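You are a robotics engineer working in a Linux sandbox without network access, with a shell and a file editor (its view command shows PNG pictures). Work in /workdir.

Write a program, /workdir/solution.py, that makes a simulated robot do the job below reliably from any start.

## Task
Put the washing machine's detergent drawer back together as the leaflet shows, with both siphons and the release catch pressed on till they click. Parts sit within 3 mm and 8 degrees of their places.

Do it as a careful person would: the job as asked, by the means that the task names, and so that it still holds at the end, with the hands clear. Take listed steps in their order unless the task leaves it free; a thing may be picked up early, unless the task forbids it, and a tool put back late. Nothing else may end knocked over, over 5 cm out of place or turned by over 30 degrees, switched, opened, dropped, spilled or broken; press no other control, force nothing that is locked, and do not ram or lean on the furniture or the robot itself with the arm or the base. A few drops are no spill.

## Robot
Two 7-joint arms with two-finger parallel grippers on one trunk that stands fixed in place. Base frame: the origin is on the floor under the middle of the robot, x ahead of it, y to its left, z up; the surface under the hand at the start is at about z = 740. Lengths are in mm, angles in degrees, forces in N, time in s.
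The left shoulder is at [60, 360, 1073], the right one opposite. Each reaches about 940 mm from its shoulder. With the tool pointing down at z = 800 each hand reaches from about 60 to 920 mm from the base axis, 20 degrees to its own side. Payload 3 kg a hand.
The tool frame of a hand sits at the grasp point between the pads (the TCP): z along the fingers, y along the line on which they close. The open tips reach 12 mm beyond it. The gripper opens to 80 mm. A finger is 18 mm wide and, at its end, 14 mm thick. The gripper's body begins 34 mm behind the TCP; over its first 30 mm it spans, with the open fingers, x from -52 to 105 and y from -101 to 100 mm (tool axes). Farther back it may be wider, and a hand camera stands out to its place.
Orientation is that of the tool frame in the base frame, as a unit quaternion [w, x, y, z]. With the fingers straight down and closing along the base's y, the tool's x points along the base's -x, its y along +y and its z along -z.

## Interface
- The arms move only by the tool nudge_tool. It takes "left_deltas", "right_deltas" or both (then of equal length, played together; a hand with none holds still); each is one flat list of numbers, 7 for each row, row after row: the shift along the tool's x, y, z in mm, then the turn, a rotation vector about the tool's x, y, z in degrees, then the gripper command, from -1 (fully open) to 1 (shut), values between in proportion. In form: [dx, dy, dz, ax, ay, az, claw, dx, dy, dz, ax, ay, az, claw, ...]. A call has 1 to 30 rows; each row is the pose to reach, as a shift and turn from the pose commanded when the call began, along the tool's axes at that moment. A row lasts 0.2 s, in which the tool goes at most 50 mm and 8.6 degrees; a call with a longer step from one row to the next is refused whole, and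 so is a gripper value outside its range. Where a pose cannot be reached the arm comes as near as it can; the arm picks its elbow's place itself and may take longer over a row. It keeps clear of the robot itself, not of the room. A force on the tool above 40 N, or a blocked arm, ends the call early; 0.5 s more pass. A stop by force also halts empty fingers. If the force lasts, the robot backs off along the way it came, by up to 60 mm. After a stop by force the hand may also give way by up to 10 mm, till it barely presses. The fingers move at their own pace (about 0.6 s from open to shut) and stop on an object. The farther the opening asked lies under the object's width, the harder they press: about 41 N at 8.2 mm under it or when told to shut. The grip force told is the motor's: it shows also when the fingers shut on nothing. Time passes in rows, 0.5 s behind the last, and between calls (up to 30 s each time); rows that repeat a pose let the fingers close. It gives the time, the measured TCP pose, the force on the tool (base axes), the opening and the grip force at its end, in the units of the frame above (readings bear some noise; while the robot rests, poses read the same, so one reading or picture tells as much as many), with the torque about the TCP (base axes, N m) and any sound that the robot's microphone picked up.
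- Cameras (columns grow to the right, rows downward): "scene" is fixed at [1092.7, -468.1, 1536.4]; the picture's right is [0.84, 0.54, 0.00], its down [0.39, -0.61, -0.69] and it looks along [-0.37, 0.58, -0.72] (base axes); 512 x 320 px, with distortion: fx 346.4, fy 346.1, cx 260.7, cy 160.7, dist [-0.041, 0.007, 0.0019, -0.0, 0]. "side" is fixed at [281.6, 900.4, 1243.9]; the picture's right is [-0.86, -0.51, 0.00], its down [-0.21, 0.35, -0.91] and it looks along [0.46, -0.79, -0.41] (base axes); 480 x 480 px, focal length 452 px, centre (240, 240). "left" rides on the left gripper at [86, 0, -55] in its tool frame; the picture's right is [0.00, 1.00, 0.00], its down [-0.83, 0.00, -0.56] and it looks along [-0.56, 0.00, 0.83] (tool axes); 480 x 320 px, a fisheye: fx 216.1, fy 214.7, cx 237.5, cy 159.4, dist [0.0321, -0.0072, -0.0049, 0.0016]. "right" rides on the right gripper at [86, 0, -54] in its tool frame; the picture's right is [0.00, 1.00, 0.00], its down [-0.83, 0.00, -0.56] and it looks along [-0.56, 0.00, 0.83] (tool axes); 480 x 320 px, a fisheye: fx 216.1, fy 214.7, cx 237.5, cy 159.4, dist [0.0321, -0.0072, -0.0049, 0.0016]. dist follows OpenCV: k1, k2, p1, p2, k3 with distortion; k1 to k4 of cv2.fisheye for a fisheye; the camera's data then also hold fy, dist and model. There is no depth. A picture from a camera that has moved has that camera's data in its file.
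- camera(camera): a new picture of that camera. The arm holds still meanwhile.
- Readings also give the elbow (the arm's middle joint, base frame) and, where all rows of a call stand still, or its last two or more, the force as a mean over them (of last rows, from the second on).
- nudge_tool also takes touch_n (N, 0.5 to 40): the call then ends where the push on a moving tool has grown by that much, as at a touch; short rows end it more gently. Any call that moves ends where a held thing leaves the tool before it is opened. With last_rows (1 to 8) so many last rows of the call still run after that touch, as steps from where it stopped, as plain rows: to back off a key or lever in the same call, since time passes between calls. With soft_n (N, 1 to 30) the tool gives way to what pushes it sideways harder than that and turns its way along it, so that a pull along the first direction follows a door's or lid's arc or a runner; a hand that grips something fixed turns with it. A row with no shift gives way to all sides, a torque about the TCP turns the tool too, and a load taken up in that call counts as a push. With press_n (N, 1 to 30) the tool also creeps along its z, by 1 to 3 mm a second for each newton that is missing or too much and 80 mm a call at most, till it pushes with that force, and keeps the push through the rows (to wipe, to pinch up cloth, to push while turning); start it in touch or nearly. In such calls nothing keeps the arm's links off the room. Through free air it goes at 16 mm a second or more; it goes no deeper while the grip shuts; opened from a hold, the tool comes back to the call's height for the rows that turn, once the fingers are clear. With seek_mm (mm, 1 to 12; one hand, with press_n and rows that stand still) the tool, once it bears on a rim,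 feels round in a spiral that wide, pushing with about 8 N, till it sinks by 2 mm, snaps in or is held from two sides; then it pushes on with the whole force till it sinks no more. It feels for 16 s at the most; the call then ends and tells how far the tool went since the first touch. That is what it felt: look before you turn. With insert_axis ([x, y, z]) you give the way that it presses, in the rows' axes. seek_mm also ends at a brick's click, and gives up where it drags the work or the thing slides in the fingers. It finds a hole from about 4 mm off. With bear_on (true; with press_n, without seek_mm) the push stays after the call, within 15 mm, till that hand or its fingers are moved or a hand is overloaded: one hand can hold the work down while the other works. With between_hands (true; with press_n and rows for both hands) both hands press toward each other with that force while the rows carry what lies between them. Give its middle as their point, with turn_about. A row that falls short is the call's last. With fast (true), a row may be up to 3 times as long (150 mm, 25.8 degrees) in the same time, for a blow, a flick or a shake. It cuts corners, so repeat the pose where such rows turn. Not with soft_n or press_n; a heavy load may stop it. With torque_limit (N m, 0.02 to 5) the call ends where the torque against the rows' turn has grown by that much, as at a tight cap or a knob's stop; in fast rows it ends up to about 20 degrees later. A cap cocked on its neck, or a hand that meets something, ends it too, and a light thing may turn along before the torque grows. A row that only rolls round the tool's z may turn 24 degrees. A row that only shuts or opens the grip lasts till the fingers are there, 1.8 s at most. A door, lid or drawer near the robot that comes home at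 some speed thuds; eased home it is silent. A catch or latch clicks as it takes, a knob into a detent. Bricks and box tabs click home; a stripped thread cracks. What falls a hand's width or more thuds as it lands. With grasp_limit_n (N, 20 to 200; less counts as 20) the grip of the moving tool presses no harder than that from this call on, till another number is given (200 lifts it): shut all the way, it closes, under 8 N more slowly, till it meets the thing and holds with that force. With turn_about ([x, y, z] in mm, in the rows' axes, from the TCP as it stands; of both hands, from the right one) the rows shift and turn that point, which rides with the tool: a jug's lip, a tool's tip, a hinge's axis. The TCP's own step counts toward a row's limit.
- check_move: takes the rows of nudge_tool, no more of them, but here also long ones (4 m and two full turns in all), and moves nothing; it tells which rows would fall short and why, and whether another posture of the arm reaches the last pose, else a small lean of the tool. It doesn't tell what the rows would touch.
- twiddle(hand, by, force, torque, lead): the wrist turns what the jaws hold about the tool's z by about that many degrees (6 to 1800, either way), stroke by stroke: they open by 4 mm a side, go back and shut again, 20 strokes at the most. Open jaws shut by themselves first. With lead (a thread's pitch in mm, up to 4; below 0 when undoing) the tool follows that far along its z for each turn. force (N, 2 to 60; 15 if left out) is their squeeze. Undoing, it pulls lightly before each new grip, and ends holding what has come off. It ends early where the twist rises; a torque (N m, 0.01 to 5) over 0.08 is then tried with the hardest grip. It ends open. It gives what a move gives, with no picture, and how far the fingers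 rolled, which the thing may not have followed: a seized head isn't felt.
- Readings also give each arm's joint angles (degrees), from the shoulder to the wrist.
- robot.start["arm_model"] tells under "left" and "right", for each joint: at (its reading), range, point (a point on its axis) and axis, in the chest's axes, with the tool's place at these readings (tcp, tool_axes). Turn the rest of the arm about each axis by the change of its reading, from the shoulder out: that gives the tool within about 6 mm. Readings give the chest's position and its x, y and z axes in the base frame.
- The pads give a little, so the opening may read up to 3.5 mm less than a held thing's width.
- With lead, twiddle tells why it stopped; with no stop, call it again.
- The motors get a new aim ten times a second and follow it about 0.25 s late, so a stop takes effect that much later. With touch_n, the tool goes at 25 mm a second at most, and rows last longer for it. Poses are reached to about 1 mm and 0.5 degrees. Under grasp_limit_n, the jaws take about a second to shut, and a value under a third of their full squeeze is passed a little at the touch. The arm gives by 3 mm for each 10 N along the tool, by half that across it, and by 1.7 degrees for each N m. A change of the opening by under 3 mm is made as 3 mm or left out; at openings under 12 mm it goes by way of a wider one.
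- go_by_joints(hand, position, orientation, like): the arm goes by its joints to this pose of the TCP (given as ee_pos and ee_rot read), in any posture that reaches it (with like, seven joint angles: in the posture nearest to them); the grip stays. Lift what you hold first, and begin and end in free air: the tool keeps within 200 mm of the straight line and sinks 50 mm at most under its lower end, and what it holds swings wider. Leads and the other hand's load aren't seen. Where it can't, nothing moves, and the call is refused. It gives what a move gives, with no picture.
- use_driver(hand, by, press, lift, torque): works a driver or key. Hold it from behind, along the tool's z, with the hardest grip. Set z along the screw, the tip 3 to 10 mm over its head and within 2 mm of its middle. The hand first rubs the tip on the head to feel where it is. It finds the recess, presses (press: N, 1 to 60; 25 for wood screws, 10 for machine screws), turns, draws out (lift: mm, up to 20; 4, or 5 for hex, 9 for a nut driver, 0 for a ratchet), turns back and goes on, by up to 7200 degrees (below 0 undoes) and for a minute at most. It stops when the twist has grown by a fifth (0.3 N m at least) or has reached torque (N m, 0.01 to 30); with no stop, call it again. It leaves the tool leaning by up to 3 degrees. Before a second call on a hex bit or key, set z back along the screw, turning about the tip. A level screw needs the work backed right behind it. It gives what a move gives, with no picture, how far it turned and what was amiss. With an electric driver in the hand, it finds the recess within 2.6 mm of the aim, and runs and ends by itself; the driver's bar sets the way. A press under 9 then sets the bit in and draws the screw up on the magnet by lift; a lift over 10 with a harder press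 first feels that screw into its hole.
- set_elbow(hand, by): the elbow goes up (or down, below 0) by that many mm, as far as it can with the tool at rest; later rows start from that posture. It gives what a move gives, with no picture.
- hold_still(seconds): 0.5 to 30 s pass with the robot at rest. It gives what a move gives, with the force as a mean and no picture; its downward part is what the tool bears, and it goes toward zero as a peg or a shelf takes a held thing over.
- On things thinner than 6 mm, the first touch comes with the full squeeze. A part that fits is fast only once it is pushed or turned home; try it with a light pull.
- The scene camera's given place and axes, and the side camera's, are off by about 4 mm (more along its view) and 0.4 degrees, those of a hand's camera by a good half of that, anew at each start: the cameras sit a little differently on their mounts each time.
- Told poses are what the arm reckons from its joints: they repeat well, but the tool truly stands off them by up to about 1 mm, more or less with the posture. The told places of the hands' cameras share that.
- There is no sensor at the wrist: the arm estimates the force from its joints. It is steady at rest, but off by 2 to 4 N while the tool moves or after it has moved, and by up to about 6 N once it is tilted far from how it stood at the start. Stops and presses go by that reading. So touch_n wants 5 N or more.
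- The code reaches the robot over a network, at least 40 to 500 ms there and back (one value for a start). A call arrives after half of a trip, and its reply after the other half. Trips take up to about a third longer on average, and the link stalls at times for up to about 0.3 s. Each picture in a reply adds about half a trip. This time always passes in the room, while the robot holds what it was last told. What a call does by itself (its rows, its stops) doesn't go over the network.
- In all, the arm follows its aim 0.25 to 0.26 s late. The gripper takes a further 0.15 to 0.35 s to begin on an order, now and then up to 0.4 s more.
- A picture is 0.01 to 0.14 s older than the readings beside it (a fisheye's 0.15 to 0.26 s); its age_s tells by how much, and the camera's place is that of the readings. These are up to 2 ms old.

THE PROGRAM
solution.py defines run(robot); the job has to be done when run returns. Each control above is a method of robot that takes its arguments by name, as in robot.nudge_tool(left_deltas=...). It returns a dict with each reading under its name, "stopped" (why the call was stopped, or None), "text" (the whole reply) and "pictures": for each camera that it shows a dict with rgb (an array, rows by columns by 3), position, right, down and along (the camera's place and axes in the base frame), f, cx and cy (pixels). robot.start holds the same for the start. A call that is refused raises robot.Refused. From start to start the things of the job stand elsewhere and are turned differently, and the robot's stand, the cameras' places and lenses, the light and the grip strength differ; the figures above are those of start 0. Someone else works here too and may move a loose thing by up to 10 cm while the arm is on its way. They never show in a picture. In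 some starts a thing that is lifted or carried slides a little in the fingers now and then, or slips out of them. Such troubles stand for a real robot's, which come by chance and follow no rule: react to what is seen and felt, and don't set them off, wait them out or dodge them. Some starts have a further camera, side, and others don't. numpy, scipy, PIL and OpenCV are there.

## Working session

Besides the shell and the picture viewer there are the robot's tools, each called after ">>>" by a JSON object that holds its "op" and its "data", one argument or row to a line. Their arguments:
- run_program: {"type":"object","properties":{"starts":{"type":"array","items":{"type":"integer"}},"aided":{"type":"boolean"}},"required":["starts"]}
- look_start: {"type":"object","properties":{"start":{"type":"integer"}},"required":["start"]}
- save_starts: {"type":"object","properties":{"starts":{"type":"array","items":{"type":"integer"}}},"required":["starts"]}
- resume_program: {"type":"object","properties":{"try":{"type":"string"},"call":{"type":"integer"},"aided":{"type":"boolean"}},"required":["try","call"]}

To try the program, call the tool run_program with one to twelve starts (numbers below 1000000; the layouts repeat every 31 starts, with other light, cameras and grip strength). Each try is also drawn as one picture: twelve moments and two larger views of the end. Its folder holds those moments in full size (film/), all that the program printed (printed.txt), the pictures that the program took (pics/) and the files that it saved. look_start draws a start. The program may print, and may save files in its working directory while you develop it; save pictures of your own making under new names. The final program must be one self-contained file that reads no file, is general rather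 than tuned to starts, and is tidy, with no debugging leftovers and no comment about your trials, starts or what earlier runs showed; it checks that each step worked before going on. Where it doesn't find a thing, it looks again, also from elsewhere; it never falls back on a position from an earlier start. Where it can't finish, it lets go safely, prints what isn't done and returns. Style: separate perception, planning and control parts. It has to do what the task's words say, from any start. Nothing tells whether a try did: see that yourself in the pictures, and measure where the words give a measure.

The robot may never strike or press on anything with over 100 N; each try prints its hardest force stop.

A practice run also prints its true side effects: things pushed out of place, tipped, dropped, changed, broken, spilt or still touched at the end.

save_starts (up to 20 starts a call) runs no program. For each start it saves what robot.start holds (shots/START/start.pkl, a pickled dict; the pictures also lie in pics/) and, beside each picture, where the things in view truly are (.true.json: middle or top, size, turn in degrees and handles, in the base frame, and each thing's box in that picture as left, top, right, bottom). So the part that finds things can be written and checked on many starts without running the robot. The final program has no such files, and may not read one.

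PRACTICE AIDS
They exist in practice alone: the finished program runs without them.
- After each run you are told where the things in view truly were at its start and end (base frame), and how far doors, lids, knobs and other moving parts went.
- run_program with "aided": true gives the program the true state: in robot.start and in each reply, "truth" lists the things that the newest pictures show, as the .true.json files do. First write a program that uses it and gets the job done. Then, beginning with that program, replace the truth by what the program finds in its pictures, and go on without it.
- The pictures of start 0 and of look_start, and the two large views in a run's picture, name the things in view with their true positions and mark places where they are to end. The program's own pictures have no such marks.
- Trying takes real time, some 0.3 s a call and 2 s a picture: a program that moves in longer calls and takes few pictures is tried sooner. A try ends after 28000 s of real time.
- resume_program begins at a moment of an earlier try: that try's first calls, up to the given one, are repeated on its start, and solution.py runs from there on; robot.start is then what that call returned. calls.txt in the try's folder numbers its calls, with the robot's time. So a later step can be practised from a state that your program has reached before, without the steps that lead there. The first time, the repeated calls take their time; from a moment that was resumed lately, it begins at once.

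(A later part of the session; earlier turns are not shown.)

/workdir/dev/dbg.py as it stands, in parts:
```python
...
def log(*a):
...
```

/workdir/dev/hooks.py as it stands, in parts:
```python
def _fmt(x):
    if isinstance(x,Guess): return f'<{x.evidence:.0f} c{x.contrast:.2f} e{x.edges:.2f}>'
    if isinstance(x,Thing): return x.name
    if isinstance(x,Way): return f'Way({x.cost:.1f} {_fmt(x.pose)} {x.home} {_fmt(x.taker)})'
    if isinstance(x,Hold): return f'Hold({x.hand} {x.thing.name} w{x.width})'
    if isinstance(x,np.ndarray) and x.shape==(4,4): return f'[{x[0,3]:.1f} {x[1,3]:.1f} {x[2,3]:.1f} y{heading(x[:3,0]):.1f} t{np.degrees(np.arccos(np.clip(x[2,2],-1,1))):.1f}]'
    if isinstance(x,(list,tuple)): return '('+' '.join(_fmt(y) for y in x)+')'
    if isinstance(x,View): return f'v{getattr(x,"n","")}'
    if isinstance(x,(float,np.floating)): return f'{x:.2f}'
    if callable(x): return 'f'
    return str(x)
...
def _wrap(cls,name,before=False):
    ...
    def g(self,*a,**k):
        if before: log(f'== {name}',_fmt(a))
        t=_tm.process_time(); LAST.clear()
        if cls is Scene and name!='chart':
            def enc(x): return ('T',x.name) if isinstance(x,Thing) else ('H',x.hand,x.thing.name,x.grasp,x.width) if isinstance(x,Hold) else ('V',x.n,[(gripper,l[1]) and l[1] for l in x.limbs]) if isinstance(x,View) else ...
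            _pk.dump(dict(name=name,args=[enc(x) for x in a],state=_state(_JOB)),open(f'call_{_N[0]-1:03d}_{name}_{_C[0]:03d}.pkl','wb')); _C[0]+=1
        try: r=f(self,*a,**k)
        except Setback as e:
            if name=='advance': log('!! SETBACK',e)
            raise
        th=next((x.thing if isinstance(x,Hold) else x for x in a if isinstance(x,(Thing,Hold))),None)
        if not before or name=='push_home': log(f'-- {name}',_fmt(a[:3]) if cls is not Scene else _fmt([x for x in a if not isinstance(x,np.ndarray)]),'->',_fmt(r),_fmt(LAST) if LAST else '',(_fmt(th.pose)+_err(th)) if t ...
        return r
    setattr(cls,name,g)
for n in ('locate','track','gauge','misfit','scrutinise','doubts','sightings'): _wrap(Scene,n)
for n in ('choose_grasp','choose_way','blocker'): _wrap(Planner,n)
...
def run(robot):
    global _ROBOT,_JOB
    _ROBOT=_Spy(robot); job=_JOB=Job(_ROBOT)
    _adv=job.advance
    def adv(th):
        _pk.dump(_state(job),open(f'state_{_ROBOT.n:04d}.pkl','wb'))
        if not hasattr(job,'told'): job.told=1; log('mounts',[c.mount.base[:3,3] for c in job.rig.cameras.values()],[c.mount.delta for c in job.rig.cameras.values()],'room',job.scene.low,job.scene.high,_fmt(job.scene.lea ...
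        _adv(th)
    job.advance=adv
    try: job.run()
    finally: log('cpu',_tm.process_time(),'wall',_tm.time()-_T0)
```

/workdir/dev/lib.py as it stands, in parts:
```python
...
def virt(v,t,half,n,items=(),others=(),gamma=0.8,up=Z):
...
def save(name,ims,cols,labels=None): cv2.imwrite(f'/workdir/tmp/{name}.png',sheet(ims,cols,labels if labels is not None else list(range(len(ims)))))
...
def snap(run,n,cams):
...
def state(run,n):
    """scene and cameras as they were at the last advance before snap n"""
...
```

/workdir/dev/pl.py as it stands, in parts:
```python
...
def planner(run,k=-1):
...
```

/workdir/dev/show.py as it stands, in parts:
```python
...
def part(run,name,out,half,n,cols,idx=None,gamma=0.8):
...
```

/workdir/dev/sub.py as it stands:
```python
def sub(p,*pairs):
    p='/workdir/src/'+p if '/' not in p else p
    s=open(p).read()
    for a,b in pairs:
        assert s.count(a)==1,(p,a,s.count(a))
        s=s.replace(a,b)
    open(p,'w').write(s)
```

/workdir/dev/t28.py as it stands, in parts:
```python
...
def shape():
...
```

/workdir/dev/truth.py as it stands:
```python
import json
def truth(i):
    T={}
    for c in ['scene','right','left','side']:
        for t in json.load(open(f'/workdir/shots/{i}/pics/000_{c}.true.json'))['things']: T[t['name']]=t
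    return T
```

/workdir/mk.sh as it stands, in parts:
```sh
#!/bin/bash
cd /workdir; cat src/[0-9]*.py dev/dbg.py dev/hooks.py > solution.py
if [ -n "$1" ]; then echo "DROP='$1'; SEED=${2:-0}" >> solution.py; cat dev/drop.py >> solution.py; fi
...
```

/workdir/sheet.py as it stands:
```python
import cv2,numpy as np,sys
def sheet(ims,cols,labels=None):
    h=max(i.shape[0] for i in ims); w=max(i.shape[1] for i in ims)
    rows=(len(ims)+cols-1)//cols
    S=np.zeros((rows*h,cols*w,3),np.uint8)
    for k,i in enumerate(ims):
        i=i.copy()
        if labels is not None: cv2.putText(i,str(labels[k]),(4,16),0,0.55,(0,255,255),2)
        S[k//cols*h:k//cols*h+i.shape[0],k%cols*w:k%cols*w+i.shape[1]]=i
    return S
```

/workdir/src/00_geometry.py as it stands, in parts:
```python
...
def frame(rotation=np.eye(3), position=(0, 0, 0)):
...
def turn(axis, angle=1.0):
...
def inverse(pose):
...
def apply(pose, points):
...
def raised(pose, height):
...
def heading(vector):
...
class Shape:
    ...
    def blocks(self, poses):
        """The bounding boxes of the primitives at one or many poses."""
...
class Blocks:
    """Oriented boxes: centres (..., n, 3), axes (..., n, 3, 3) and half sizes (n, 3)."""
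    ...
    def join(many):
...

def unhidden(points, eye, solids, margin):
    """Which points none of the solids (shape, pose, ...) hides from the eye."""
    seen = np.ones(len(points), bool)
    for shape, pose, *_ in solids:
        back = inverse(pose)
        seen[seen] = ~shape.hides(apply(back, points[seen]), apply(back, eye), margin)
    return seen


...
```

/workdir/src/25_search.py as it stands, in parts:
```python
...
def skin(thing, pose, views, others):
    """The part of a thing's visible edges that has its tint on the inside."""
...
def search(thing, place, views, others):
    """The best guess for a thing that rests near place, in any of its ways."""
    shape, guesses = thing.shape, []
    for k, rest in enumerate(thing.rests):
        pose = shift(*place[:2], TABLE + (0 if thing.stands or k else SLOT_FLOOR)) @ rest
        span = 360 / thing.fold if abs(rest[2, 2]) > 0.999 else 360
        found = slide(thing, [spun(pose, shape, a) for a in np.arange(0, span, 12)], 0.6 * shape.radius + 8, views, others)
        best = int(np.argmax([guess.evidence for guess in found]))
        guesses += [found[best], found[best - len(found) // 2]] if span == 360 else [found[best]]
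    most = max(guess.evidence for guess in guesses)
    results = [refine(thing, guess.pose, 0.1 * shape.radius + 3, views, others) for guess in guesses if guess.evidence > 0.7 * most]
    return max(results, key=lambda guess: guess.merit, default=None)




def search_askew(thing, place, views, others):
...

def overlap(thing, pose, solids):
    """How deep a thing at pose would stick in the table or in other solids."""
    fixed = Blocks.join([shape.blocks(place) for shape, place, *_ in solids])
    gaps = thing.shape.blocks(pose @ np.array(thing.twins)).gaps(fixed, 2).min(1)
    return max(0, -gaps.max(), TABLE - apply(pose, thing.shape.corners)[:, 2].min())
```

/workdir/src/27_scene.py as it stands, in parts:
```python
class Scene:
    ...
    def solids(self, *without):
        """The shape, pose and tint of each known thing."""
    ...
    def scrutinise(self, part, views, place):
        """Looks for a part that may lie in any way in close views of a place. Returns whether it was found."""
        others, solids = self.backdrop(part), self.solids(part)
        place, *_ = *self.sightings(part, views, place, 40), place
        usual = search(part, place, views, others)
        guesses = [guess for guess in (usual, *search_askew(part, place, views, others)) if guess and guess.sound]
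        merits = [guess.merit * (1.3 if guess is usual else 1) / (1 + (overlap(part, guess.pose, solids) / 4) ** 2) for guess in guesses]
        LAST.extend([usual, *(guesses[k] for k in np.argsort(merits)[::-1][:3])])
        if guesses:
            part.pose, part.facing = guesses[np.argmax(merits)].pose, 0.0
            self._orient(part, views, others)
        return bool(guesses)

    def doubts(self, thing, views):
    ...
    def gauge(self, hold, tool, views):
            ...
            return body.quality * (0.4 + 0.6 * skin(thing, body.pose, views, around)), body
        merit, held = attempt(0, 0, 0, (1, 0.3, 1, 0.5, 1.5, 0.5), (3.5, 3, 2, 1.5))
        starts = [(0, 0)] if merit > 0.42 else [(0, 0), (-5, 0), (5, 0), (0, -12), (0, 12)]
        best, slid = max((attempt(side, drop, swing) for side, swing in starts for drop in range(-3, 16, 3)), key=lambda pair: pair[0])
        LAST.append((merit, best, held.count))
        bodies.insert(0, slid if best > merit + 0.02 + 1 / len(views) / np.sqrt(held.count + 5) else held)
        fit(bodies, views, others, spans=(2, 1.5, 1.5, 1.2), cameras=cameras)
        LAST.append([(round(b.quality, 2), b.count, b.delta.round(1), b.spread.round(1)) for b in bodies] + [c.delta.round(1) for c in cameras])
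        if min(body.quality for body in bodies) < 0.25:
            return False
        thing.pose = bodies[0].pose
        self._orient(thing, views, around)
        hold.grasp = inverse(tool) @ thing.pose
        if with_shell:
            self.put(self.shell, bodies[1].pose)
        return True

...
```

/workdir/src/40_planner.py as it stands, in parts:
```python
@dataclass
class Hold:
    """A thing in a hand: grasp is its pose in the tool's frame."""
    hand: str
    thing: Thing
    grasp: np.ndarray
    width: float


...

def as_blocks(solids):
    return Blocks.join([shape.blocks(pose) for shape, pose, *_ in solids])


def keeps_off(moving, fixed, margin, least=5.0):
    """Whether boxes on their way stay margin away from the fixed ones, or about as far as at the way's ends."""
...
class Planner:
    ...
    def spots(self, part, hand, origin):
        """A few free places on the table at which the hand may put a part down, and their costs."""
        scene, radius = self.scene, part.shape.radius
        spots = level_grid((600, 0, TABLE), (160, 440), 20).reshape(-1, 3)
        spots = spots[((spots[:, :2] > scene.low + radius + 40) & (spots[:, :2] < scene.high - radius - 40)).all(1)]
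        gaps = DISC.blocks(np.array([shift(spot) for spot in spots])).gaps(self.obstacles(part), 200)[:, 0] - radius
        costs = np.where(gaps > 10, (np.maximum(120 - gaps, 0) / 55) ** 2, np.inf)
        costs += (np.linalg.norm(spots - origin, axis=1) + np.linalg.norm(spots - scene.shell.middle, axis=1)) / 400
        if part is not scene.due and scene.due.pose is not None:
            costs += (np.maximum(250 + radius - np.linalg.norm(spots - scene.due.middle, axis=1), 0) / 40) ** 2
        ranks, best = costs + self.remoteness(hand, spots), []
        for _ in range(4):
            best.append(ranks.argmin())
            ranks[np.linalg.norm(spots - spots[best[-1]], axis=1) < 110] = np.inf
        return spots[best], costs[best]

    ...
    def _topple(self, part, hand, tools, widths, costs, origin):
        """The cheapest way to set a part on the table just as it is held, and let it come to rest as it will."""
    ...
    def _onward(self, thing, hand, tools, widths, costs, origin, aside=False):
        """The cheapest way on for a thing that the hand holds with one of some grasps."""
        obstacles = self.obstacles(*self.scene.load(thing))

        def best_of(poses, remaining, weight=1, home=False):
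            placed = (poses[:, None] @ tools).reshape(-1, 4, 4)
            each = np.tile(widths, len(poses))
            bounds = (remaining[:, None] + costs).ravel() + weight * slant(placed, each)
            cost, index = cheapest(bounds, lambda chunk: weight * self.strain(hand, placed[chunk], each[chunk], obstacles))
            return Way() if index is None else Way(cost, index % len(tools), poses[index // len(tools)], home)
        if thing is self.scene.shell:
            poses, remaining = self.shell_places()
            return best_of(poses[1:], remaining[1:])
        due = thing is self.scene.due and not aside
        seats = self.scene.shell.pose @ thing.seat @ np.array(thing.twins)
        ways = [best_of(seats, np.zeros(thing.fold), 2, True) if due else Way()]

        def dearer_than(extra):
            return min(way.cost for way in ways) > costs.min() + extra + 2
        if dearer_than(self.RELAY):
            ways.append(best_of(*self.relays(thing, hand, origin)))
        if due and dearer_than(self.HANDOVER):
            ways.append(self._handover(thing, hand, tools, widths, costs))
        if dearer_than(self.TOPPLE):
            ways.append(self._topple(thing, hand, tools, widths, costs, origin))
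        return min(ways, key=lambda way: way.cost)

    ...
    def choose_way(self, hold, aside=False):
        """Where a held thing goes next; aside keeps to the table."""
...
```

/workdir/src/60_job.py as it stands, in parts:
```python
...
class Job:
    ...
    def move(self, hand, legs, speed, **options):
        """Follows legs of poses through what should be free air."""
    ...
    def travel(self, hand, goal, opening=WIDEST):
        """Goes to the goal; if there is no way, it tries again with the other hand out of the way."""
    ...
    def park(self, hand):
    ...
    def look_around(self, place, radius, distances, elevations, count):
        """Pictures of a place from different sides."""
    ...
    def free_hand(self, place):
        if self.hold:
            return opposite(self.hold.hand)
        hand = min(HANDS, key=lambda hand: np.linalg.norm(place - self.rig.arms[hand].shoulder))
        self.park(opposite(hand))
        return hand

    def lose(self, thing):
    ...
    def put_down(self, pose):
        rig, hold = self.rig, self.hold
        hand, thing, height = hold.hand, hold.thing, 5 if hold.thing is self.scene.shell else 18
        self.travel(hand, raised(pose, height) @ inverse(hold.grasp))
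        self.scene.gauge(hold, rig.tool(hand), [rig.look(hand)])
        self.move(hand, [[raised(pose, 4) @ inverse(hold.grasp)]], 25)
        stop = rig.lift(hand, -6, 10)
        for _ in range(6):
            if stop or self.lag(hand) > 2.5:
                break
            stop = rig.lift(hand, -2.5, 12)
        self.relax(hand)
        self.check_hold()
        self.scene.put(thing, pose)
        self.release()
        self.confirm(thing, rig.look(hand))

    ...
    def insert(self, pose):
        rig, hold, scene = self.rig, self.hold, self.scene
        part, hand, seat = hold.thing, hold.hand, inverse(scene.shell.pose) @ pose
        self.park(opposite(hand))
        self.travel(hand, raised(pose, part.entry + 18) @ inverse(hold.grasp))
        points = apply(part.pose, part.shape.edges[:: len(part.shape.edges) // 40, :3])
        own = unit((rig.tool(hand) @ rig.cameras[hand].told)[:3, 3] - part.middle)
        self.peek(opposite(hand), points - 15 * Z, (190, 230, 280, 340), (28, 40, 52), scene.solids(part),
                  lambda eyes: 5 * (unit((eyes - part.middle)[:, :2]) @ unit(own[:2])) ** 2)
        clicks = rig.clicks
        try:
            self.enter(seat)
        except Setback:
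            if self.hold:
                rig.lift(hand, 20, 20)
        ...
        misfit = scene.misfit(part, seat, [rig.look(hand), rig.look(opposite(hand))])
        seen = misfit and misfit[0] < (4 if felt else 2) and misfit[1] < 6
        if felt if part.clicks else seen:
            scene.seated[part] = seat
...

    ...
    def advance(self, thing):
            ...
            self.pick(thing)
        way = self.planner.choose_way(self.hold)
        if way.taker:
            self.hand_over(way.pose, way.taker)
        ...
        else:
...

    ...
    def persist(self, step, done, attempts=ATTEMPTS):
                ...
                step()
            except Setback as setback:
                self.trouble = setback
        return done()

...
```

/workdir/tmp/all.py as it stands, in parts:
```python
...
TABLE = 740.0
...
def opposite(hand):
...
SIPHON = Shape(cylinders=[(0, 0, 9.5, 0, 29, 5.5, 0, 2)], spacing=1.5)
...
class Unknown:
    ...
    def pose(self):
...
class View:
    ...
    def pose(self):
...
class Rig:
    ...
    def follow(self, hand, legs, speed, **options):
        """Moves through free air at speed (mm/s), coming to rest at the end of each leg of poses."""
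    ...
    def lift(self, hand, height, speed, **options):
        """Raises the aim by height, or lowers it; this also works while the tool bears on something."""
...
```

```bash
cd /workdir && cat > tmp/ed.py <<'EOF'
exec(open('dev/sub.py').read())
sub('27_scene.py',
('''        if min(body.quality for body in bodies) < 0.25:
            return False
        thing.pose = bodies[0].pose
''','''        if min(body.quality for body in bodies) < 0.28 or skin(thing, bodies[0].pose, views, around) < 0.18:
            return False
        thing.pose = bodies[0].pose
'''),
('''        merits = [guess.merit * (1.3 if guess is usual else 1) / (1 + (overlap(part, guess.pose, solids) / 4) ** 2) for guess in guesses]
''','''        merits = [guess.merit * plausibility(part, guess.pose, solids, guess is usual) for guess in guesses]
'''),
('''            part.pose, part.facing = guesses[np.argmax(merits)].pose, 0.0
''','''            part.pose, part.facing = guesses[np.argmax(merits)].pose, 0.0
            if part.shape is SIPHON and abs(part.pose[2, 2]) < 0.95:
                part.pose = part.pose @ turn(Z, heading(-part.pose[2]))
'''))
sub('25_search.py',
('''def overlap(thing, pose, solids):
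    """How deep a thing at pose would stick in the table or in other solids."""
    fixed = Blocks.join([shape.blocks(place) for shape, place, *_ in solids])
    gaps = thing.shape.blocks(pose @ np.array(thing.twins)).gaps(fixed, 2).min(1)
    return max(0, -gaps.max(), TABLE - apply(pose, thing.shape.corners)[:, 2].min())
''','''def plausibility(thing, pose, solids, usual):
    """A factor that is low where a thing would stick in the table or in other solids, or lie unusually without a support."""
    gap = thing.shape.blocks(pose @ np.array(thing.twins)).gaps(as_blocks(solids), 10).min(1).max()
    depth = max(0, -gap, TABLE - apply(pose, thing.shape.corners)[:, 2].min())
    return (1 if usual else 0.77 if gap < 5 else 0.5) / (1 + (depth / 4) ** 2)


'''),
('''default=None)



''','''default=None)

'''))
sub('40_planner.py',
('''def as_blocks(solids):
    return Blocks.join([shape.blocks(pose) for shape, pose, *_ in solids])


''',''),
('''        costs += (np.linalg.norm(spots - origin, axis=1) + np.linalg.norm(spots - scene.shell.middle, axis=1)) / 400
''','''        for end in (origin, origin if scene.shell.pose is None else scene.shell.middle):
            costs += np.linalg.norm(spots - end, axis=1) / 400
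'''),
('''        due = thing is self.scene.due and not aside
''','''        if self.scene.shell.pose is None:
            return self._topple(thing, hand, tools, widths, costs, origin)
        due = thing is self.scene.due and not aside
'''))
sub('00_geometry.py',
('''def unhidden(points''','''def as_blocks(solids):
    return Blocks.join([shape.blocks(pose) for shape, pose, *_ in solids])


def unhidden(points'''))
sub('30_kinematics.py',
('''    """A thing in a hand: grasp is its pose in the tool's frame."""
    hand: str
    thing: Thing
    grasp: np.ndarray
    width: float
''','''    """A thing in a hand: grasp is its pose in the tool's frame, and tries counts the insertions begun with this hold."""
    hand: str
    thing: Thing
    grasp: np.ndarray
    width: float
    tries: int = 0
''')) if 'class Hold' in open('src/30_kinematics.py').read() else sub('40_planner.py',
('''    """A thing in a hand: grasp is its pose in the tool's frame."""
    hand: str
    thing: Thing
    grasp: np.ndarray
    width: float
''','''    """A thing in a hand: grasp is its pose in the tool's frame, and tries counts the insertions begun with this hold."""
    hand: str
    thing: Thing
    grasp: np.ndarray
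    width: float
    tries: int = 0
'''))
sub('60_job.py',
('''        self.move(hand, [[raised(pose, 4) @ inverse(hold.grasp)]], 25)
        stop = rig.lift(hand, -6, 10)
''','''        stop = rig.follow(hand, [[raised(pose, 4) @ inverse(hold.grasp)]], 25, touch_n=15) or rig.lift(hand, -6, 10)
'''),
('''        self.park(opposite(hand))
        self.travel(hand, raised(pose, part.entry + 18) @ inverse(hold.grasp))
''','''        hold.tries += 1
        self.park(opposite(hand))
        self.travel(hand, raised(pose, part.entry + 18) @ inverse(hold.grasp))
'''),
('''        seen = misfit and misfit[0] < (4 if felt else 2) and misfit[1] < 6
''','''        if misfit is None and felt and not part.clicks:
            misfit = scene.misfit(part, seat, self.look_around(part.middle, 25, (200, 260), (42, 56, 70), 2))
        seen = misfit and misfit[0] < (4 if felt else 2) and misfit[1] < 6
'''),
('''        way = self.planner.choose_way(self.hold)
''','''        way = self.planner.choose_way(self.hold, aside=self.hold.tries >= 2)
'''),
('''            except Setback as setback:
                self.trouble = setback
''','''            except Exception as trouble:
                self.trouble = trouble
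'''))
s=open('dev/hooks.py').read()
s=s.replace('''            if name=='advance': log('!! SETBACK',e)
            raise
''','''            if name=='advance': log('!! SETBACK',e)
            raise
        except Exception as e:
            if name=='advance':
                import traceback; log('!! CRASH',traceback.format_exc()); print('CRASH',repr(e))
            raise
''')
s=s.replace("f'<{x.evidence:.0f} c{x.contrast:.2f} e{x.edges:.2f}>'","f'<{x.evidence:.0f} c{x.contrast:.2f} e{x.edges:.2f} s{x.skin:.2f}>'")
s=s.replace("    finally: log('cpu'","    finally: log('trouble',repr(job.trouble)); log('cpu'")
open('dev/hooks.py','w').write(s)
EOF
python tmp/ed.py && ./mk.sh && sed -i 's/f.{g.contrast:.2f}\/{g.edges:.2f}. for g in LAST\[2:\] if g))/f"{min(x):.2f}" for x in zip(*[(g.contrast,g.edges,g.skin) for g in LAST[2:] if g and g.contrast>0.25 and g.edges>0.3])))/' dev/t10.py && tail -1 dev/t10.py && time (python dev/t10.py runs/014_* runs/015_* > tmp/o1 & python dev/t10.py runs/016_* runs/017_* > tmp/o2; wait); cat tmp/o1 tmp/o2 | cut -c1-110
```

```text
built
    E=np.array(E); print(a,f'{time.time()-t0:.0f}s',[round(x[0],2) for x in LAST[:2]],'max',np.abs(E).max(0),' '.join(f"{min(x):.2f}" for x in zip(*[(g.contrast,g.edges,g.skin) for g in LAST[2:] if g and g.contrast>0.25 and g.edges>0.3])))
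014_start62 14s [np.float64(0.77), np.float64(0.73)] max [1.41 1.02 0.66] 0.46 0.47 0.45
014_start63 13s [np.float64(0.73), np.float64(0.78)] max [1.5  1.22 1.14] 0.49 0.49 0.48
014_start64 12s [np.float64(0.63), np.float64(0.78)] max [1.23 0.89 1.72] 0.45 0.45 0.40
014_start65 12s [np.float64(0.75), np.float64(0.73)] max [1.39 1.4  1.79] 0.35 0.31 0.39
014_start66 12s [np.float64(0.77), np.float64(0.75)] max [2.17 1.3  1.04] 0.45 0.50 0.40
014_start67 12s [np.float64(0.79), np.float64(0.75)] max [2.09 0.91 1.18] 0.51 0.48 0.50
014_start68 13s [np.float64(0.64), np.float64(0.77)] max [2.83 1.58 1.65] 0.50 0.43 0.39
014_start69 11s [np.float64(0.77), np.float64(0.79)] max [1.8  1.52 0.86] 0.46 0.51 0.41
014_start70 12s [np.float64(0.79), np.float64(0.72)] max [2.65 1.13 1.42] 0.45 0.47 0.39
014_start71 13s [np.float64(0.7), np.float64(0.74)] max [1.12 1.29 1.51] 0.51 0.35 0.35
014_start72 12s [np.float64(0.8), np.float64(0.79)] max [1.86 1.61 1.89] 0.43 0.53 0.40
014_start73 12s [np.float64(0.72), np.float64(0.73)] max [1.98 1.55 1.18] 0.46 0.46 0.43
016_start74 14s [np.float64(0.73), np.float64(0.73)] max [1.75 1.49 1.57] 0.44 0.49 0.35
016_start75 14s [np.float64(0.65), np.float64(0.74)] max [1.99 1.3  2.16] 0.51 0.48 0.46
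016_start76 12s [np.float64(0.76), np.float64(0.74)] max [2.44 1.85 1.01] 0.47 0.47 0.46
016_start77 13s [np.float64(0.66), np.float64(0.78)] max [2.84 1.88 1.98] 0.45 0.46 0.41
016_start78 13s [np.float64(0.72), np.float64(0.71)] max [0.59 1.71 1.02] 0.42 0.48 0.30
016_start79 13s [np.float64(0.77), np.float64(0.75)] max [1.51 2.11 1.48] 0.49 0.47 0.47
016_start80 12s [np.float64(0.69), np.float64(0.82)] max [1.95 0.87 1.37] 0.38 0.52 0.35
016_start81 12s [np.float64(0.79), np.float64(0.68)] max [1.98 1.53 1.58] 0.41 0.43 0.31
016_start82 12s [np.float64(0.82), np.float64(0.75)] max [1.16 2.55 1.02] 0.43 0.47 0.43
016_start83 12s [np.float64(0.74), np.float64(0.73)] max [2.14 1.04 1.11] 0.49 0.45 0.40
016_start84 12s [np.float64(0.81), np.float64(0.76)] max [1.71 1.61 1.31] 0.48 0.45 0.46
016_start85 12s [np.float64(0.75), np.float64(0.78)] max [1.83 0.62 1.15] 0.47 0.47 0.40
017_start86 13s [np.float64(0.76), np.float64(0.78)] max [2.58 1.63 1.2 ] 0.45 0.55 0.39
017_start87 12s [np.float64(0.64), np.float64(0.78)] max [1.76 1.27 1.82] 0.47 0.52 0.42
017_start88 12s [np.float64(0.71), np.float64(0.74)] max [1.18 1.35 1.43] 0.46 0.49 0.41
017_start89 12s [np.float64(0.7), np.float64(0.71)] max [3.73 2.13 1.78] 0.54 0.49 0.48
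017_start90 11s [np.float64(0.75), np.float64(0.76)] max [2.01 1.5  1.27] 0.49 0.49 0.39
017_start91 12s [np.float64(0.76), np.float64(0.75)] max [2.27 0.89 1.31] 0.50 0.49 0.42
017_start92 12s [np.float64(0.69), np.float64(0.68)] max [1.86 1.73 1.71] 0.31 0.37 0.40
017_start93 12s [np.float64(0.79), np.float64(0.78)] max [1.31 0.6  0.92] 0.47 0.49 0.40
017_start94 12s [np.float64(0.77), np.float64(0.69)] max [1.86 1.12 0.81] 0.51 0.46 0.47
017_start95 12s [np.float64(0.69), np.float64(0.67)] max [2.19 1.94 2.05] 0.47 0.45 0.39
017_start96 13s [np.float64(0.78), np.float64(0.74)] max [1.21 1.37 1.68] 0.41 0.40 0.35
017_start97 12s [np.float64(0.8), np.float64(0.7)] max [1.98 1.39 0.87] 0.46 0.47 0.37Traceback (most recent call last):
  File "/workdir/dev/t10.py", line 4, in <module>
    a=os.path.basename(a); m=newmounts(); V=[snap(a,n,m) for n in range(10)]; T={}
                                             ~~~~^^^^^^^
  File "<string>", line 67, in snap
IndexError: list index out of range

real	5m59.302s
user	8m41.399s
sys	0m16.778s
```

>>> {"op": "run_program", "data": {
  "starts": [110,111,112,113,114,115,116,117,118,119,120,121],
  "aided": true
}}

```text
start 110: the program ran to its end; ended at 843 s after 456 calls; force stops 0; side effects: none; picture: runs/018_start110/film.png
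truly, at the start (base frame, mm): detergent drawer shell middle [637.0, -117.0, 760.0], turned -20.0 degrees; liquid gate middle [786.0, -315.0, 774.0], turned -89.0 degrees; fluff sieve middle [787.0, -385.0, 774.0], turned -89.0 degrees; tab basket middle [896.0, -389.0, 767.0], turned 3.0 degrees; siphon cover middle [688.0, 112.0, 750.0], turned -13.0 degrees; front panel middle [682.0, 208.0, 773.0], turned -83.0 degrees; blue siphon middle [730.0, 351.0, 749.0], turned 57.0 degrees; green siphon middle [692.0, -323.0, 749.0], turned -168.0 degrees; release catch middle [853.0, -170.0, 751.0], turned 155.0 degrees
truly, at the end (base frame, mm): detergent drawer shell middle [572.0, -97.0, 760.0], turned -34.0 degrees; liquid gate middle [549.0, -141.0, 773.0], turned -34.0 degrees; fluff sieve middle [674.0, -108.0, 773.0], turned -34.0 degrees; tab basket middle [538.0, -14.0, 771.0], turned 146.0 degrees; siphon cover middle [554.0, -84.0, 784.0], turned -34.0 degrees; front panel middle [465.0, -23.0, 774.0], turned -34.0 degrees; blue siphon middle [516.0, -59.0, 759.0], turned -11.0 degrees; green siphon middle [590.0, -110.0, 759.0], turned -56.0 degrees; release catch middle [654.0, -153.0, 779.0], turned -34.0 degrees
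The drawer is put together.

start 111: the program ran to its end; ended at 584 s after 310 calls; force stops 0; side effects: none; picture: runs/018_start111/film.png
truly, at the start (base frame, mm): detergent drawer shell middle [650.0, 19.0, 760.0], turned -44.0 degrees; liquid gate middle [684.0, -213.0, 774.0], turned -122.0 degrees; fluff sieve middle [647.0, -272.0, 774.0], turned -122.0 degrees; tab basket middle [621.0, -360.0, 767.0], turned -11.0 degrees; siphon cover middle [918.0, 370.0, 750.0], turned 48.0 degrees; front panel middle [702.0, 304.0, 773.0], turned 178.0 degrees; blue siphon middle [583.0, 370.0, 749.0], turned 66.0 degrees; green siphon middle [870.0, -119.0, 749.0], turned -176.0 degrees; release catch middle [832.0, -235.0, 751.0], turned -99.0 degrees; slotted block middle [666.0, -243.0, 750.0], turned -122.0 degrees
truly, at the end (base frame, mm): detergent drawer shell middle [535.0, 23.0, 760.0], turned -14.0 degrees; liquid gate middle [684.0, -213.0, 774.0], turned -122.0 degrees; fluff sieve middle [650.0, -272.0, 775.0], turned -122.0 degrees; tab basket middle [621.0, -360.0, 767.0], turned -11.0 degrees; siphon cover middle [513.0, 29.0, 784.0], turned -14.0 degrees; front panel middle [702.0, 304.0, 773.0], turned 178.0 degrees; blue siphon middle [469.0, 40.0, 759.0], turned 100.0 degrees; green siphon middle [556.0, 17.0, 759.0], turned -173.0 degrees; release catch middle [631.0, -2.0, 779.0], turned -14.0 degrees; slotted block middle [666.0, -243.0, 750.0], turned -122.0 degrees
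Not fitted: sieve, gate, basket, front panel. The last setback: no hand can take the sieve to its place.

start 112: the program ran to its end; ended at 698 s after 429 calls; force stops 0; side effects: none; picture: runs/018_start112/film.png
truly, at the start (base frame, mm): detergent drawer shell middle [603.0, 53.0, 760.0], turned 170.0 degrees; liquid gate middle [710.0, -209.0, 774.0], turned -83.0 degrees; fluff sieve middle [718.0, -279.0, 774.0], turned -83.0 degrees; tab basket middle [803.0, -65.0, 767.0], turned -157.0 degrees; siphon cover middle [866.0, 378.0, 750.0], turned -6.0 degrees; front panel middle [553.0, 480.0, 773.0], turned 77.0 degrees; blue siphon middle [804.0, 236.0, 749.0], turned -80.0 degrees; green siphon middle [641.0, -74.0, 749.0], turned 147.0 degrees; release catch middle [721.0, -410.0, 751.0], turned 154.0 degrees; slotted block middle [714.0, -244.0, 750.0], turned -83.0 degrees
truly, at the end (base frame, mm): detergent drawer shell middle [504.0, 102.0, 760.0], turned -175.0 degrees; liquid gate middle [494.0, 150.0, 772.0], turned 5.0 degrees; fluff sieve middle [418.0, 45.0, 772.0], turned 5.0 degrees; tab basket middle [584.0, 60.0, 771.0], turned -175.0 degrees; siphon cover middle [527.0, 104.0, 784.0], turned -175.0 degrees; front panel middle [634.0, 114.0, 774.0], turned -175.0 degrees; blue siphon middle [572.0, 108.0, 759.0], turned -62.0 degrees; green siphon middle [482.0, 100.0, 759.0], turned 5.0 degrees; release catch middle [405.0, 93.0, 779.0], turned 6.0 degrees
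The drawer is put together.

start 113: the program ran to its end; ended at 619 s after 407 calls; force stops 0; side effects: none; picture: runs/018_start113/film.png
truly, at the start (base frame, mm): detergent drawer shell middle [703.0, -78.0, 760.0], turned 81.0 degrees; liquid gate middle [770.0, -275.0, 774.0], turned -88.0 degrees; fluff sieve middle [773.0, -345.0, 774.0], turned -88.0 degrees; tab basket middle [533.0, -242.0, 767.0], turned -69.0 degrees; siphon cover middle [651.0, 372.0, 750.0], turned 136.0 degrees; front panel middle [738.0, 154.0, 773.0], turned 143.0 degrees; blue siphon middle [835.0, -148.0, 749.0], turned 4.0 degrees; green siphon middle [619.0, -440.0, 749.0], turned 87.0 degrees; release catch middle [850.0, -299.0, 751.0], turned -59.0 degrees; slotted block middle [771.0, -310.0, 750.0], turned -88.0 degrees
truly, at the end (base frame, mm): detergent drawer shell middle [536.0, -6.0, 760.0], turned 51.0 degrees; liquid gate middle [577.0, -33.0, 772.0], turned 51.0 degrees; fluff sieve middle [556.0, 94.0, 773.0], turned 51.0 degrees; tab basket middle [451.0, -34.0, 771.0], turned 51.0 degrees; siphon cover middle [522.0, -24.0, 784.0], turned -129.0 degrees; front panel middle [453.0, -107.0, 774.0], turned 51.0 degrees; blue siphon middle [493.0, -59.0, 759.0], turned -39.0 degrees; green siphon middle [550.0, 11.0, 759.0], turned 51.0 degrees; release catch middle [599.0, 71.0, 779.0], turned 51.0 degrees
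The drawer is put together.

start 114: the program ran to its end; ended at 744 s after 450 calls; force stops 0; side effects: none; picture: runs/018_start114/film.png
truly, at the start (base frame, mm): detergent drawer shell middle [608.0, -42.0, 760.0], turned -82.0 degrees; liquid gate middle [845.0, -174.0, 774.0], turned -95.0 degrees; fluff sieve middle [838.0, -244.0, 774.0], turned -95.0 degrees; tab basket middle [553.0, -285.0, 767.0], turned 35.0 degrees; siphon cover middle [822.0, 274.0, 750.0], turned 87.0 degrees; front panel middle [734.0, 429.0, 773.0], turned -179.0 degrees; blue siphon middle [764.0, 123.0, 749.0], turned -177.0 degrees; green siphon middle [696.0, -357.0, 749.0], turned -87.0 degrees; release catch middle [641.0, -231.0, 751.0], turned 63.0 degrees; slotted block middle [842.0, -209.0, 750.0], turned -95.0 degrees
truly, at the end (base frame, mm): detergent drawer shell middle [606.0, -39.0, 760.0], turned -81.0 degrees; liquid gate middle [558.0, -53.0, 772.0], turned 99.0 degrees; fluff sieve middle [669.0, -121.0, 772.0], turned -80.0 degrees; tab basket middle [641.0, 43.0, 771.0], turned -81.0 degrees; siphon cover middle [602.0, -16.0, 784.0], turned -81.0 degrees; front panel middle [585.0, 89.0, 774.0], turned -81.0 degrees; blue siphon middle [595.0, 28.0, 759.0], turned 124.0 degrees; green siphon middle [609.0, -61.0, 759.0], turned -104.0 degrees; release catch middle [622.0, -138.0, 779.0], turned 100.0 degrees
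The drawer is put together.

start 115: the program ran to its end; ended at 616 s after 404 calls; force stops 0; side effects: none; picture: runs/018_start115/film.png
truly, at the start (base frame, mm): detergent drawer shell middle [762.0, -36.0, 760.0], turned -74.0 degrees; liquid gate middle [810.0, -245.0, 774.0], turned -91.0 degrees; fluff sieve middle [808.0, -315.0, 774.0], turned -91.0 degrees; tab basket middle [528.0, -238.0, 767.0], turned -62.0 degrees; siphon cover middle [649.0, 229.0, 750.0], turned 106.0 degrees; front panel middle [718.0, 408.0, 773.0], turned 119.0 degrees; blue siphon middle [797.0, 183.0, 749.0], turned -71.0 degrees; green siphon middle [628.0, -332.0, 749.0], turned 111.0 degrees; release catch middle [598.0, 63.0, 751.0], turned -121.0 degrees; slotted block middle [809.0, -280.0, 750.0], turned -91.0 degrees
truly, at the end (base frame, mm): detergent drawer shell middle [460.0, -31.0, 760.0], turned -89.0 degrees; liquid gate middle [411.0, -38.0, 772.0], turned 91.0 degrees; fluff sieve middle [511.0, -121.0, 772.0], turned -89.0 degrees; tab basket middle [507.0, 45.0, 771.0], turned 91.0 degrees; siphon cover middle [460.0, -9.0, 784.0], turned 91.0 degrees; front panel middle [458.0, 99.0, 774.0], turned -89.0 degrees; blue siphon middle [459.0, 37.0, 759.0], turned 1.0 degrees; green siphon middle [460.0, -53.0, 759.0], turned 92.0 degrees; release catch middle [461.0, -131.0, 779.0], turned -90.0 degrees
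The drawer is put together.

start 116: the program ran to its end; ended at 862 s after 474 calls; force stops 0; side effects: none; picture: runs/018_start116/film.png
truly, at the start (base frame, mm): detergent drawer shell middle [584.0, 2.0, 760.0], turned -127.0 degrees; liquid gate middle [784.0, -198.0, 774.0], turned -91.0 degrees; fluff sieve middle [782.0, -268.0, 774.0], turned -91.0 degrees; tab basket middle [569.0, -211.0, 767.0], turned 7.0 degrees; siphon cover middle [779.0, 169.0, 750.0], turned 87.0 degrees; front panel middle [654.0, 488.0, 773.0], turned 43.0 degrees; blue siphon middle [688.0, 233.0, 749.0], turned 161.0 degrees; green siphon middle [796.0, -30.0, 749.0], turned 176.0 degrees; release catch middle [901.0, -172.0, 751.0], turned -95.0 degrees; slotted block middle [783.0, -233.0, 750.0], turned -91.0 degrees
truly, at the end (base frame, mm): detergent drawer shell middle [526.0, 22.0, 760.0], turned -158.0 degrees; liquid gate middle [503.0, 65.0, 772.0], turned 22.0 degrees; fluff sieve middle [460.0, -58.0, 772.0], turned 22.0 degrees; tab basket middle [615.0, 5.0, 771.0], turned 23.0 degrees; siphon cover middle [547.0, 30.0, 784.0], turned 23.0 degrees; front panel middle [646.0, 70.0, 774.0], turned -158.0 degrees; blue siphon middle [589.0, 47.0, 759.0], turned 1.0 degrees; green siphon middle [505.0, 13.0, 759.0], turned -90.0 degrees; release catch middle [434.0, -16.0, 779.0], turned 22.0 degrees
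The drawer is put together.

start 117: the program ran to its end; ended at 762 s after 471 calls; force stops 0; side effects: none; picture: runs/018_start117/film.png
truly, at the start (base frame, mm): detergent drawer shell middle [743.0, 29.0, 760.0], turned -98.0 degrees; liquid gate middle [731.0, -208.0, 774.0], turned -124.0 degrees; fluff sieve middle [693.0, -266.0, 774.0], turned -124.0 degrees; tab basket middle [892.0, -207.0, 767.0], turned -166.0 degrees; siphon cover middle [838.0, 311.0, 750.0], turned -105.0 degrees; front panel middle [831.0, 504.0, 773.0], turned -178.0 degrees; blue siphon middle [867.0, -18.0, 749.0], turned 134.0 degrees; green siphon middle [613.0, 69.0, 749.0], turned -110.0 degrees; release catch middle [731.0, -420.0, 751.0], turned 45.0 degrees; slotted block middle [712.0, -237.0, 750.0], turned -124.0 degrees
truly, at the end (base frame, mm): detergent drawer shell middle [504.0, -133.0, 760.0], turned -113.0 degrees; liquid gate middle [457.0, -119.0, 772.0], turned -113.0 degrees; fluff sieve middle [513.0, -235.0, 772.0], turned -113.0 degrees; tab basket middle [579.0, -83.0, 771.0], turned 67.0 degrees; siphon cover middle [513.0, -112.0, 784.0], turned -113.0 degrees; front panel middle [556.0, -13.0, 774.0], turned -113.0 degrees; green siphon middle [495.0, -153.0, 759.0], turned 67.0 degrees; release catch middle [465.0, -224.0, 779.0], turned 66.0 degrees
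The drawer is put together.

start 118: the program ran to its end; ended at 675 s after 426 calls; force stops 0; side effects: none; picture: runs/018_start118/film.png
truly, at the start (base frame, mm): detergent drawer shell middle [716.0, -49.0, 760.0], turned 26.0 degrees; liquid gate middle [774.0, -334.0, 774.0], turned -79.0 degrees; fluff sieve middle [787.0, -402.0, 774.0], turned -79.0 degrees; tab basket middle [568.0, -250.0, 767.0], turned -78.0 degrees; siphon cover middle [754.0, 406.0, 750.0], turned -2.0 degrees; front panel middle [692.0, 215.0, 773.0], turned 175.0 degrees; blue siphon middle [784.0, 335.0, 749.0], turned 166.0 degrees; green siphon middle [568.0, -346.0, 749.0], turned 138.0 degrees; release catch middle [902.0, -264.0, 751.0], turned 23.0 degrees; slotted block middle [780.0, -368.0, 750.0], turned -79.0 degrees
truly, at the end (base frame, mm): detergent drawer shell middle [537.0, -42.0, 760.0], turned -6.0 degrees; liquid gate middle [538.0, -92.0, 772.0], turned -6.0 degrees; fluff sieve middle [632.0, -3.0, 772.0], turned -6.0 degrees; tab basket middle [466.0, 13.0, 771.0], turned -6.0 degrees; siphon cover middle [514.0, -41.0, 784.0], turned -6.0 degrees; front panel middle [407.0, -29.0, 774.0], turned -6.0 degrees; blue siphon middle [469.0, -36.0, 759.0], turned 15.0 degrees; green siphon middle [559.0, -45.0, 759.0], turned -6.0 degrees; release catch middle [636.0, -52.0, 779.0], turned 175.0 degrees
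The drawer is put together.

start 119: the program ran to its end; ended at 793 s after 480 calls; force stops 0; side effects: none; picture: runs/018_start119/film.png
truly, at the start (base frame, mm): detergent drawer shell middle [612.0, 48.0, 760.0], turned 90.0 degrees; liquid gate middle [780.0, -185.0, 774.0], turned -90.0 degrees; fluff sieve middle [780.0, -255.0, 774.0], turned -90.0 degrees; tab basket middle [769.0, -108.0, 767.0], turned -97.0 degrees; siphon cover middle [641.0, 254.0, 750.0], turned 7.0 degrees; front panel middle [570.0, 463.0, 773.0], turned -11.0 degrees; blue siphon middle [637.0, 364.0, 749.0], turned -67.0 degrees; green siphon middle [687.0, -152.0, 749.0], turned 177.0 degrees; release catch middle [851.0, -286.0, 751.0], turned -15.0 degrees; slotted block middle [780.0, -220.0, 750.0], turned -90.0 degrees; drawer leaflet middle [956.0, 2.0, 873.0], turned -91.0 degrees
truly, at the end (base frame, mm): detergent drawer shell middle [517.0, -6.0, 760.0], turned 75.0 degrees; liquid gate middle [566.0, -13.0, 772.0], turned 75.0 degrees; fluff sieve middle [493.0, 95.0, 772.0], turned 75.0 degrees; tab basket middle [451.0, -66.0, 771.0], turned 75.0 degrees; siphon cover middle [511.0, -28.0, 784.0], turned -105.0 degrees; front panel middle [484.0, -132.0, 774.0], turned 75.0 degrees; blue siphon middle [499.0, -71.0, 759.0], turned 56.0 degrees; green siphon middle [523.0, 16.0, 759.0], turned -87.0 degrees; release catch middle [543.0, 91.0, 779.0], turned 75.0 degrees
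The drawer is put together.

start 120: the program ran to its end; ended at 742 s after 457 calls; force stops 0; side effects: none; picture: runs/018_start120/film.png
truly, at the start (base frame, mm): detergent drawer shell middle [581.0, -17.0, 760.0], turned 169.0 degrees; liquid gate middle [865.0, -309.0, 774.0], turned -126.0 degrees; fluff sieve middle [824.0, -365.0, 774.0], turned -126.0 degrees; tab basket middle [859.0, -560.0, 767.0], turned 159.0 degrees; siphon cover middle [860.0, 380.0, 750.0], turned 117.0 degrees; front panel middle [557.0, 322.0, 773.0], turned 106.0 degrees; blue siphon middle [642.0, 242.0, 749.0], turned -88.0 degrees; green siphon middle [821.0, -115.0, 749.0], turned 141.0 degrees; release catch middle [626.0, -286.0, 751.0], turned -39.0 degrees
truly, at the end (base frame, mm): detergent drawer shell middle [522.0, 15.0, 760.0], turned 94.0 degrees; liquid gate middle [570.0, 25.0, 772.0], turned 94.0 degrees; fluff sieve middle [467.0, 102.0, 772.0], turned -86.0 degrees; tab basket middle [478.0, -65.0, 771.0], turned -86.0 degrees; siphon cover middle [524.0, -7.0, 784.0], turned -86.0 degrees; front panel middle [532.0, -115.0, 774.0], turned 94.0 degrees; blue siphon middle [527.0, -53.0, 759.0], turned -154.0 degrees; green siphon middle [521.0, 37.0, 759.0], turned 28.0 degrees; release catch middle [515.0, 114.0, 779.0], turned -86.0 degrees
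The drawer is put together.

start 121: the program ran to its end; ended at 1095 s after 551 calls; force stops 0; side effects: none; picture: runs/018_start121/film.png
truly, at the start (base frame, mm): detergent drawer shell middle [649.0, -91.0, 760.0], turned 85.0 degrees; liquid gate middle [792.0, -106.0, 774.0], turned -93.0 degrees; fluff sieve middle [788.0, -176.0, 774.0], turned -93.0 degrees; tab basket middle [884.0, -326.0, 767.0], turned 67.0 degrees; siphon cover middle [825.0, 375.0, 750.0], turned 63.0 degrees; front panel middle [549.0, 427.0, 773.0], turned 147.0 degrees; blue siphon middle [753.0, 208.0, 749.0], turned -121.0 degrees; green siphon middle [869.0, -37.0, 749.0], turned -137.0 degrees; release catch middle [483.0, -198.0, 751.0], turned -57.0 degrees; slotted block middle [790.0, -141.0, 750.0], turned -93.0 degrees
truly, at the end (base frame, mm): detergent drawer shell middle [494.0, 53.0, 760.0], turned 85.0 degrees; liquid gate middle [544.0, 55.0, 772.0], turned 86.0 degrees; fluff sieve middle [454.0, 148.0, 772.0], turned 85.0 degrees; tab basket middle [440.0, -18.0, 771.0], turned -95.0 degrees; siphon cover middle [493.0, 31.0, 784.0], turned 85.0 degrees; front panel middle [484.0, -77.0, 774.0], turned 85.0 degrees; blue siphon middle [489.0, -15.0, 759.0], turned -24.0 degrees; green siphon middle [496.0, 75.0, 759.0], turned 109.0 degrees; release catch middle [503.0, 152.0, 779.0], turned -95.0 degrees
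The drawer is put together.
```

```bash
cd /workdir && cat > sb <<'EOF'
#!/bin/bash
# sb RUNPREFIX: setbacks per start
for d in /workdir/runs/$1_*; do echo "$(basename $d): $(grep '^!!\|^## ' $d/log.txt | sed 's/!! SETBACK //; s/^the //; s/ \[.*//' | cut -c1-70 | uniq -c | sed 's/^ *1 //; s/^ *//' | paste -sd';')"; done
EOF
chmod +x sb; ./sb 018; W=220 ./lg 018_start111 | awk '/advance \(sieve/,0' | grep -v "doubts" | head -30
```

```text
018_start110: 
018_start111: 3 !! REFUSED go_by_joints it found no way there; nothing moved;14 no hand can take the sieve to its place
018_start112: shell is not where it was
018_start113: 
018_start114: gate is not where it was
018_start115: 
018_start116: shell is not where it was;release catch lies otherwise than it seemed
018_start117: blue siphon slipped out of the fingers;fingers missed the basket
018_start118: 
018_start119: green siphon slipped out of the fingers
018_start120: basket is not where it was
018_start121: fingers missed the green siphon;cover slipped out of the fingers;2 front panel slipped out of the fingers
== advance (sieve)
== pick (sieve)
-- choose_grasp (sieve) -> None
!! SETBACK no hand can take the sieve to its place
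== advance (sieve)
== pick (sieve)
-- choose_grasp (sieve) -> None
!! SETBACK no hand can take the sieve to its place
== advance (sieve)
== pick (sieve)
-- choose_grasp (sieve) -> None
!! SETBACK no hand can take the sieve to its place
== advance (sieve)
== pick (sieve)
-- choose_grasp (sieve) -> None
!! SETBACK no hand can take the sieve to its place
== advance (sieve)
== pick (sieve)
-- choose_grasp (sieve) -> None
!! SETBACK no hand can take the sieve to its place
== advance (sieve)
== pick (sieve)
-- choose_grasp (sieve) -> None
!! SETBACK no hand can take the sieve to its place
== advance (sieve)
== pick (sieve)
-- choose_grasp (sieve) -> None
!! SETBACK no hand can take the sieve to its place
== advance (sieve)
== pick (sieve)
```

```bash
cd /workdir && W=200 ./lg 018_start111 | sed -n 1,12p; W=220 ./lg 018_start111 | grep -n "sieve\|REFUSED" | head; python dev/pl.py 018_start111; cat > tmp/v.py <<'EOF'
exec(open('/workdir/dev/lib.py').read())
run='018_start111'; sc,cams=state(run,12); ims=[]
for n in (5,6,7,8,9):
    v=snap(run,n,cams); ims.append(virt(v,(660,-250,770),90,300,[(sc.by[k].shape,sc.by[k].pose) for k in ('sieve','gate','block')]))
save('a',ims,5)
EOF
python tmp/v.py
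```

```text
-- sightings (shell (v0 v1 v2 v3 v4 v5 v6 v7 v8 v9) None) -> ([681. -12. 760.] [585. 120. 760.] [705. 312. 760.]) None
-- locate (shell (v0 v1 v2 v3 v4 v5 v6 v7 v8 v9)) -> True (<23358 c0.81 e0.73 s0.90>) [654.2 14.3 739.7 y-44.6 t0.2] err [-0.09 -0.47 -0.28] tilt 0
-- sightings (cover (v0 v1 v2 v3 v4 v5 v6 v7 v8 v9) None) -> ([897. 348. 750.] [969. 432. 750.]) None
-- locate (cover (v0 v1 v2 v3 v4 v5 v6 v7 v8 v9)) -> True (<3041 c0.88 e0.69 s0.78>) [918.0 369.7 738.7 y48.2 t0.1] err [-0.06 -0.33 -1.31] tilt 0
-- sightings (block (v0 v1 v2 v3 v4 v5 v6 v7 v8 v9) None) -> ([ 657. -252. 750.]) None
-- locate (block (v0 v1 v2 v3 v4 v5 v6 v7 v8 v9)) -> False (None) None
-- sightings (basket (v0 v1 v2 v3 v4 v5 v6 v7 v8 v9) None) -> ([ 621. -360. 767.5] [ 825. -234. 767.5] [1077. -204. 767.5]) None
-- locate (basket (v0 v1 v2 v3 v4 v5 v6 v7 v8 v9)) -> True (<2645 c0.86 e0.64 s0.84>) [621.2 -359.8 740.1 y169.3 t0.1] err [0.21 0.17 0.65] tilt 0
-- sightings (gate (v0 v1 v2 v3 v4 v5 v6 v7 v8 v9) None) -> ([ 687. -210. 768.5]) None
-- locate (gate (v0 v1 v2 v3 v4 v5 v6 v7 v8 v9)) -> True (<558 c0.67 e0.53 s0.58>) [683.9 -212.2 744.8 y57.9 t0.0] err [-0.12 0.83 -0.75] tilt 0
-- sightings (release catch (v0 v1 v2 v3 v4 v5 v6 v7 v8 v9) None) -> ([ 837. -234. 751.] [1095. -204. 751.] [ 675. -216. 751.]) None
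-- locate (release catch (v0 v1 v2 v3 v4 v5 v6 v7 v8 v9)) -> True (<689 c0.88 e0.55 s0.90>) [831.4 -235.4 739.3 y80.0 t0.0] err [-0.65 -0.38 -0.73] tilt 0
19:-- sightings (sieve (v0 v1 v2 v3 v4 v5 v6 v7 v8 v9) None) -> ([855. 312. 768.5] [939. 396. 768.5] [897. 360. 768.5]) None
20:-- locate (sieve (v0 v1 v2 v3 v4 v5 v6 v7 v8 v9)) -> True (<87 c0.48 e0.29 s0.24> <85 c0.52 e0.44 s0.53> <59 c0.40 e0.04 s0.07>) [984.0 400.8 742.5 y135.3 t84.7] err [316.77 692.79 -28.83] tilt 0
30: sieve err [316.22 692.51 -27.65] tilt 0
93:!! REFUSED go_by_joints it found no way there; nothing moved
94:!! REFUSED go_by_joints it found no way there; nothing moved
95:!! REFUSED go_by_joints it found no way there; nothing moved
140:== advance (sieve)
141:== pick (sieve)
142:-- choose_grasp (sieve) -> None
143:!! SETBACK no hand can take the sieve to its place
018_start111 sieve [963.22 420.51 746.35] leaflet [939.76  14.02] 
  here 4740 slant 111 free 111 | left ik 0 ok 0 min inf | right ik 0 ok 0 min inf 
  seat 4740 slant 1022 free 270 | left ik 240 ok 240 min 0.1 | right ik 152 ok 152 min 0.1Traceback (most recent call last):
  File "/workdir/tmp/v.py", line 4, in <module>
    v=snap(run,n,cams); ims.append(virt(v,(660,-250,770),90,300,[(sc.by[k].shape,sc.by[k].pose) for k in ('sieve','gate','block')]))
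                                   ~~~~^^^^^^^^^^^^^^^^^^^^^^^^^^^^^^^^^^^^^^^^^^^^^^^^^^^^^^^^^^^^^^^^^^^^^^^^^^^^^^^^^^^^^^^^^^^^
  File "<string>", line 25, in virt
  File "/workdir/tmp/all.py", line 540, in sees
    seen[seen] = unhidden(points[seen], self.eye, (*self.limbs, *others), margin)
                 ~~~~~~~~^^^^^^^^^^^^^^^^^^^^^^^^^^^^^^^^^^^^^^^^^^^^^^^^^^^^^^^^
  File "/workdir/tmp/all.py", line 237, in unhidden
    back = inverse(pose)
  File "/workdir/tmp/all.py", line 51, in inverse
    return frame(pose[:3, :3].T, -pose[:3, :3].T @ pose[:3, 3])
                 ~~~~^^^^^^^^
TypeError: 'NoneType' object is not subscriptable
```

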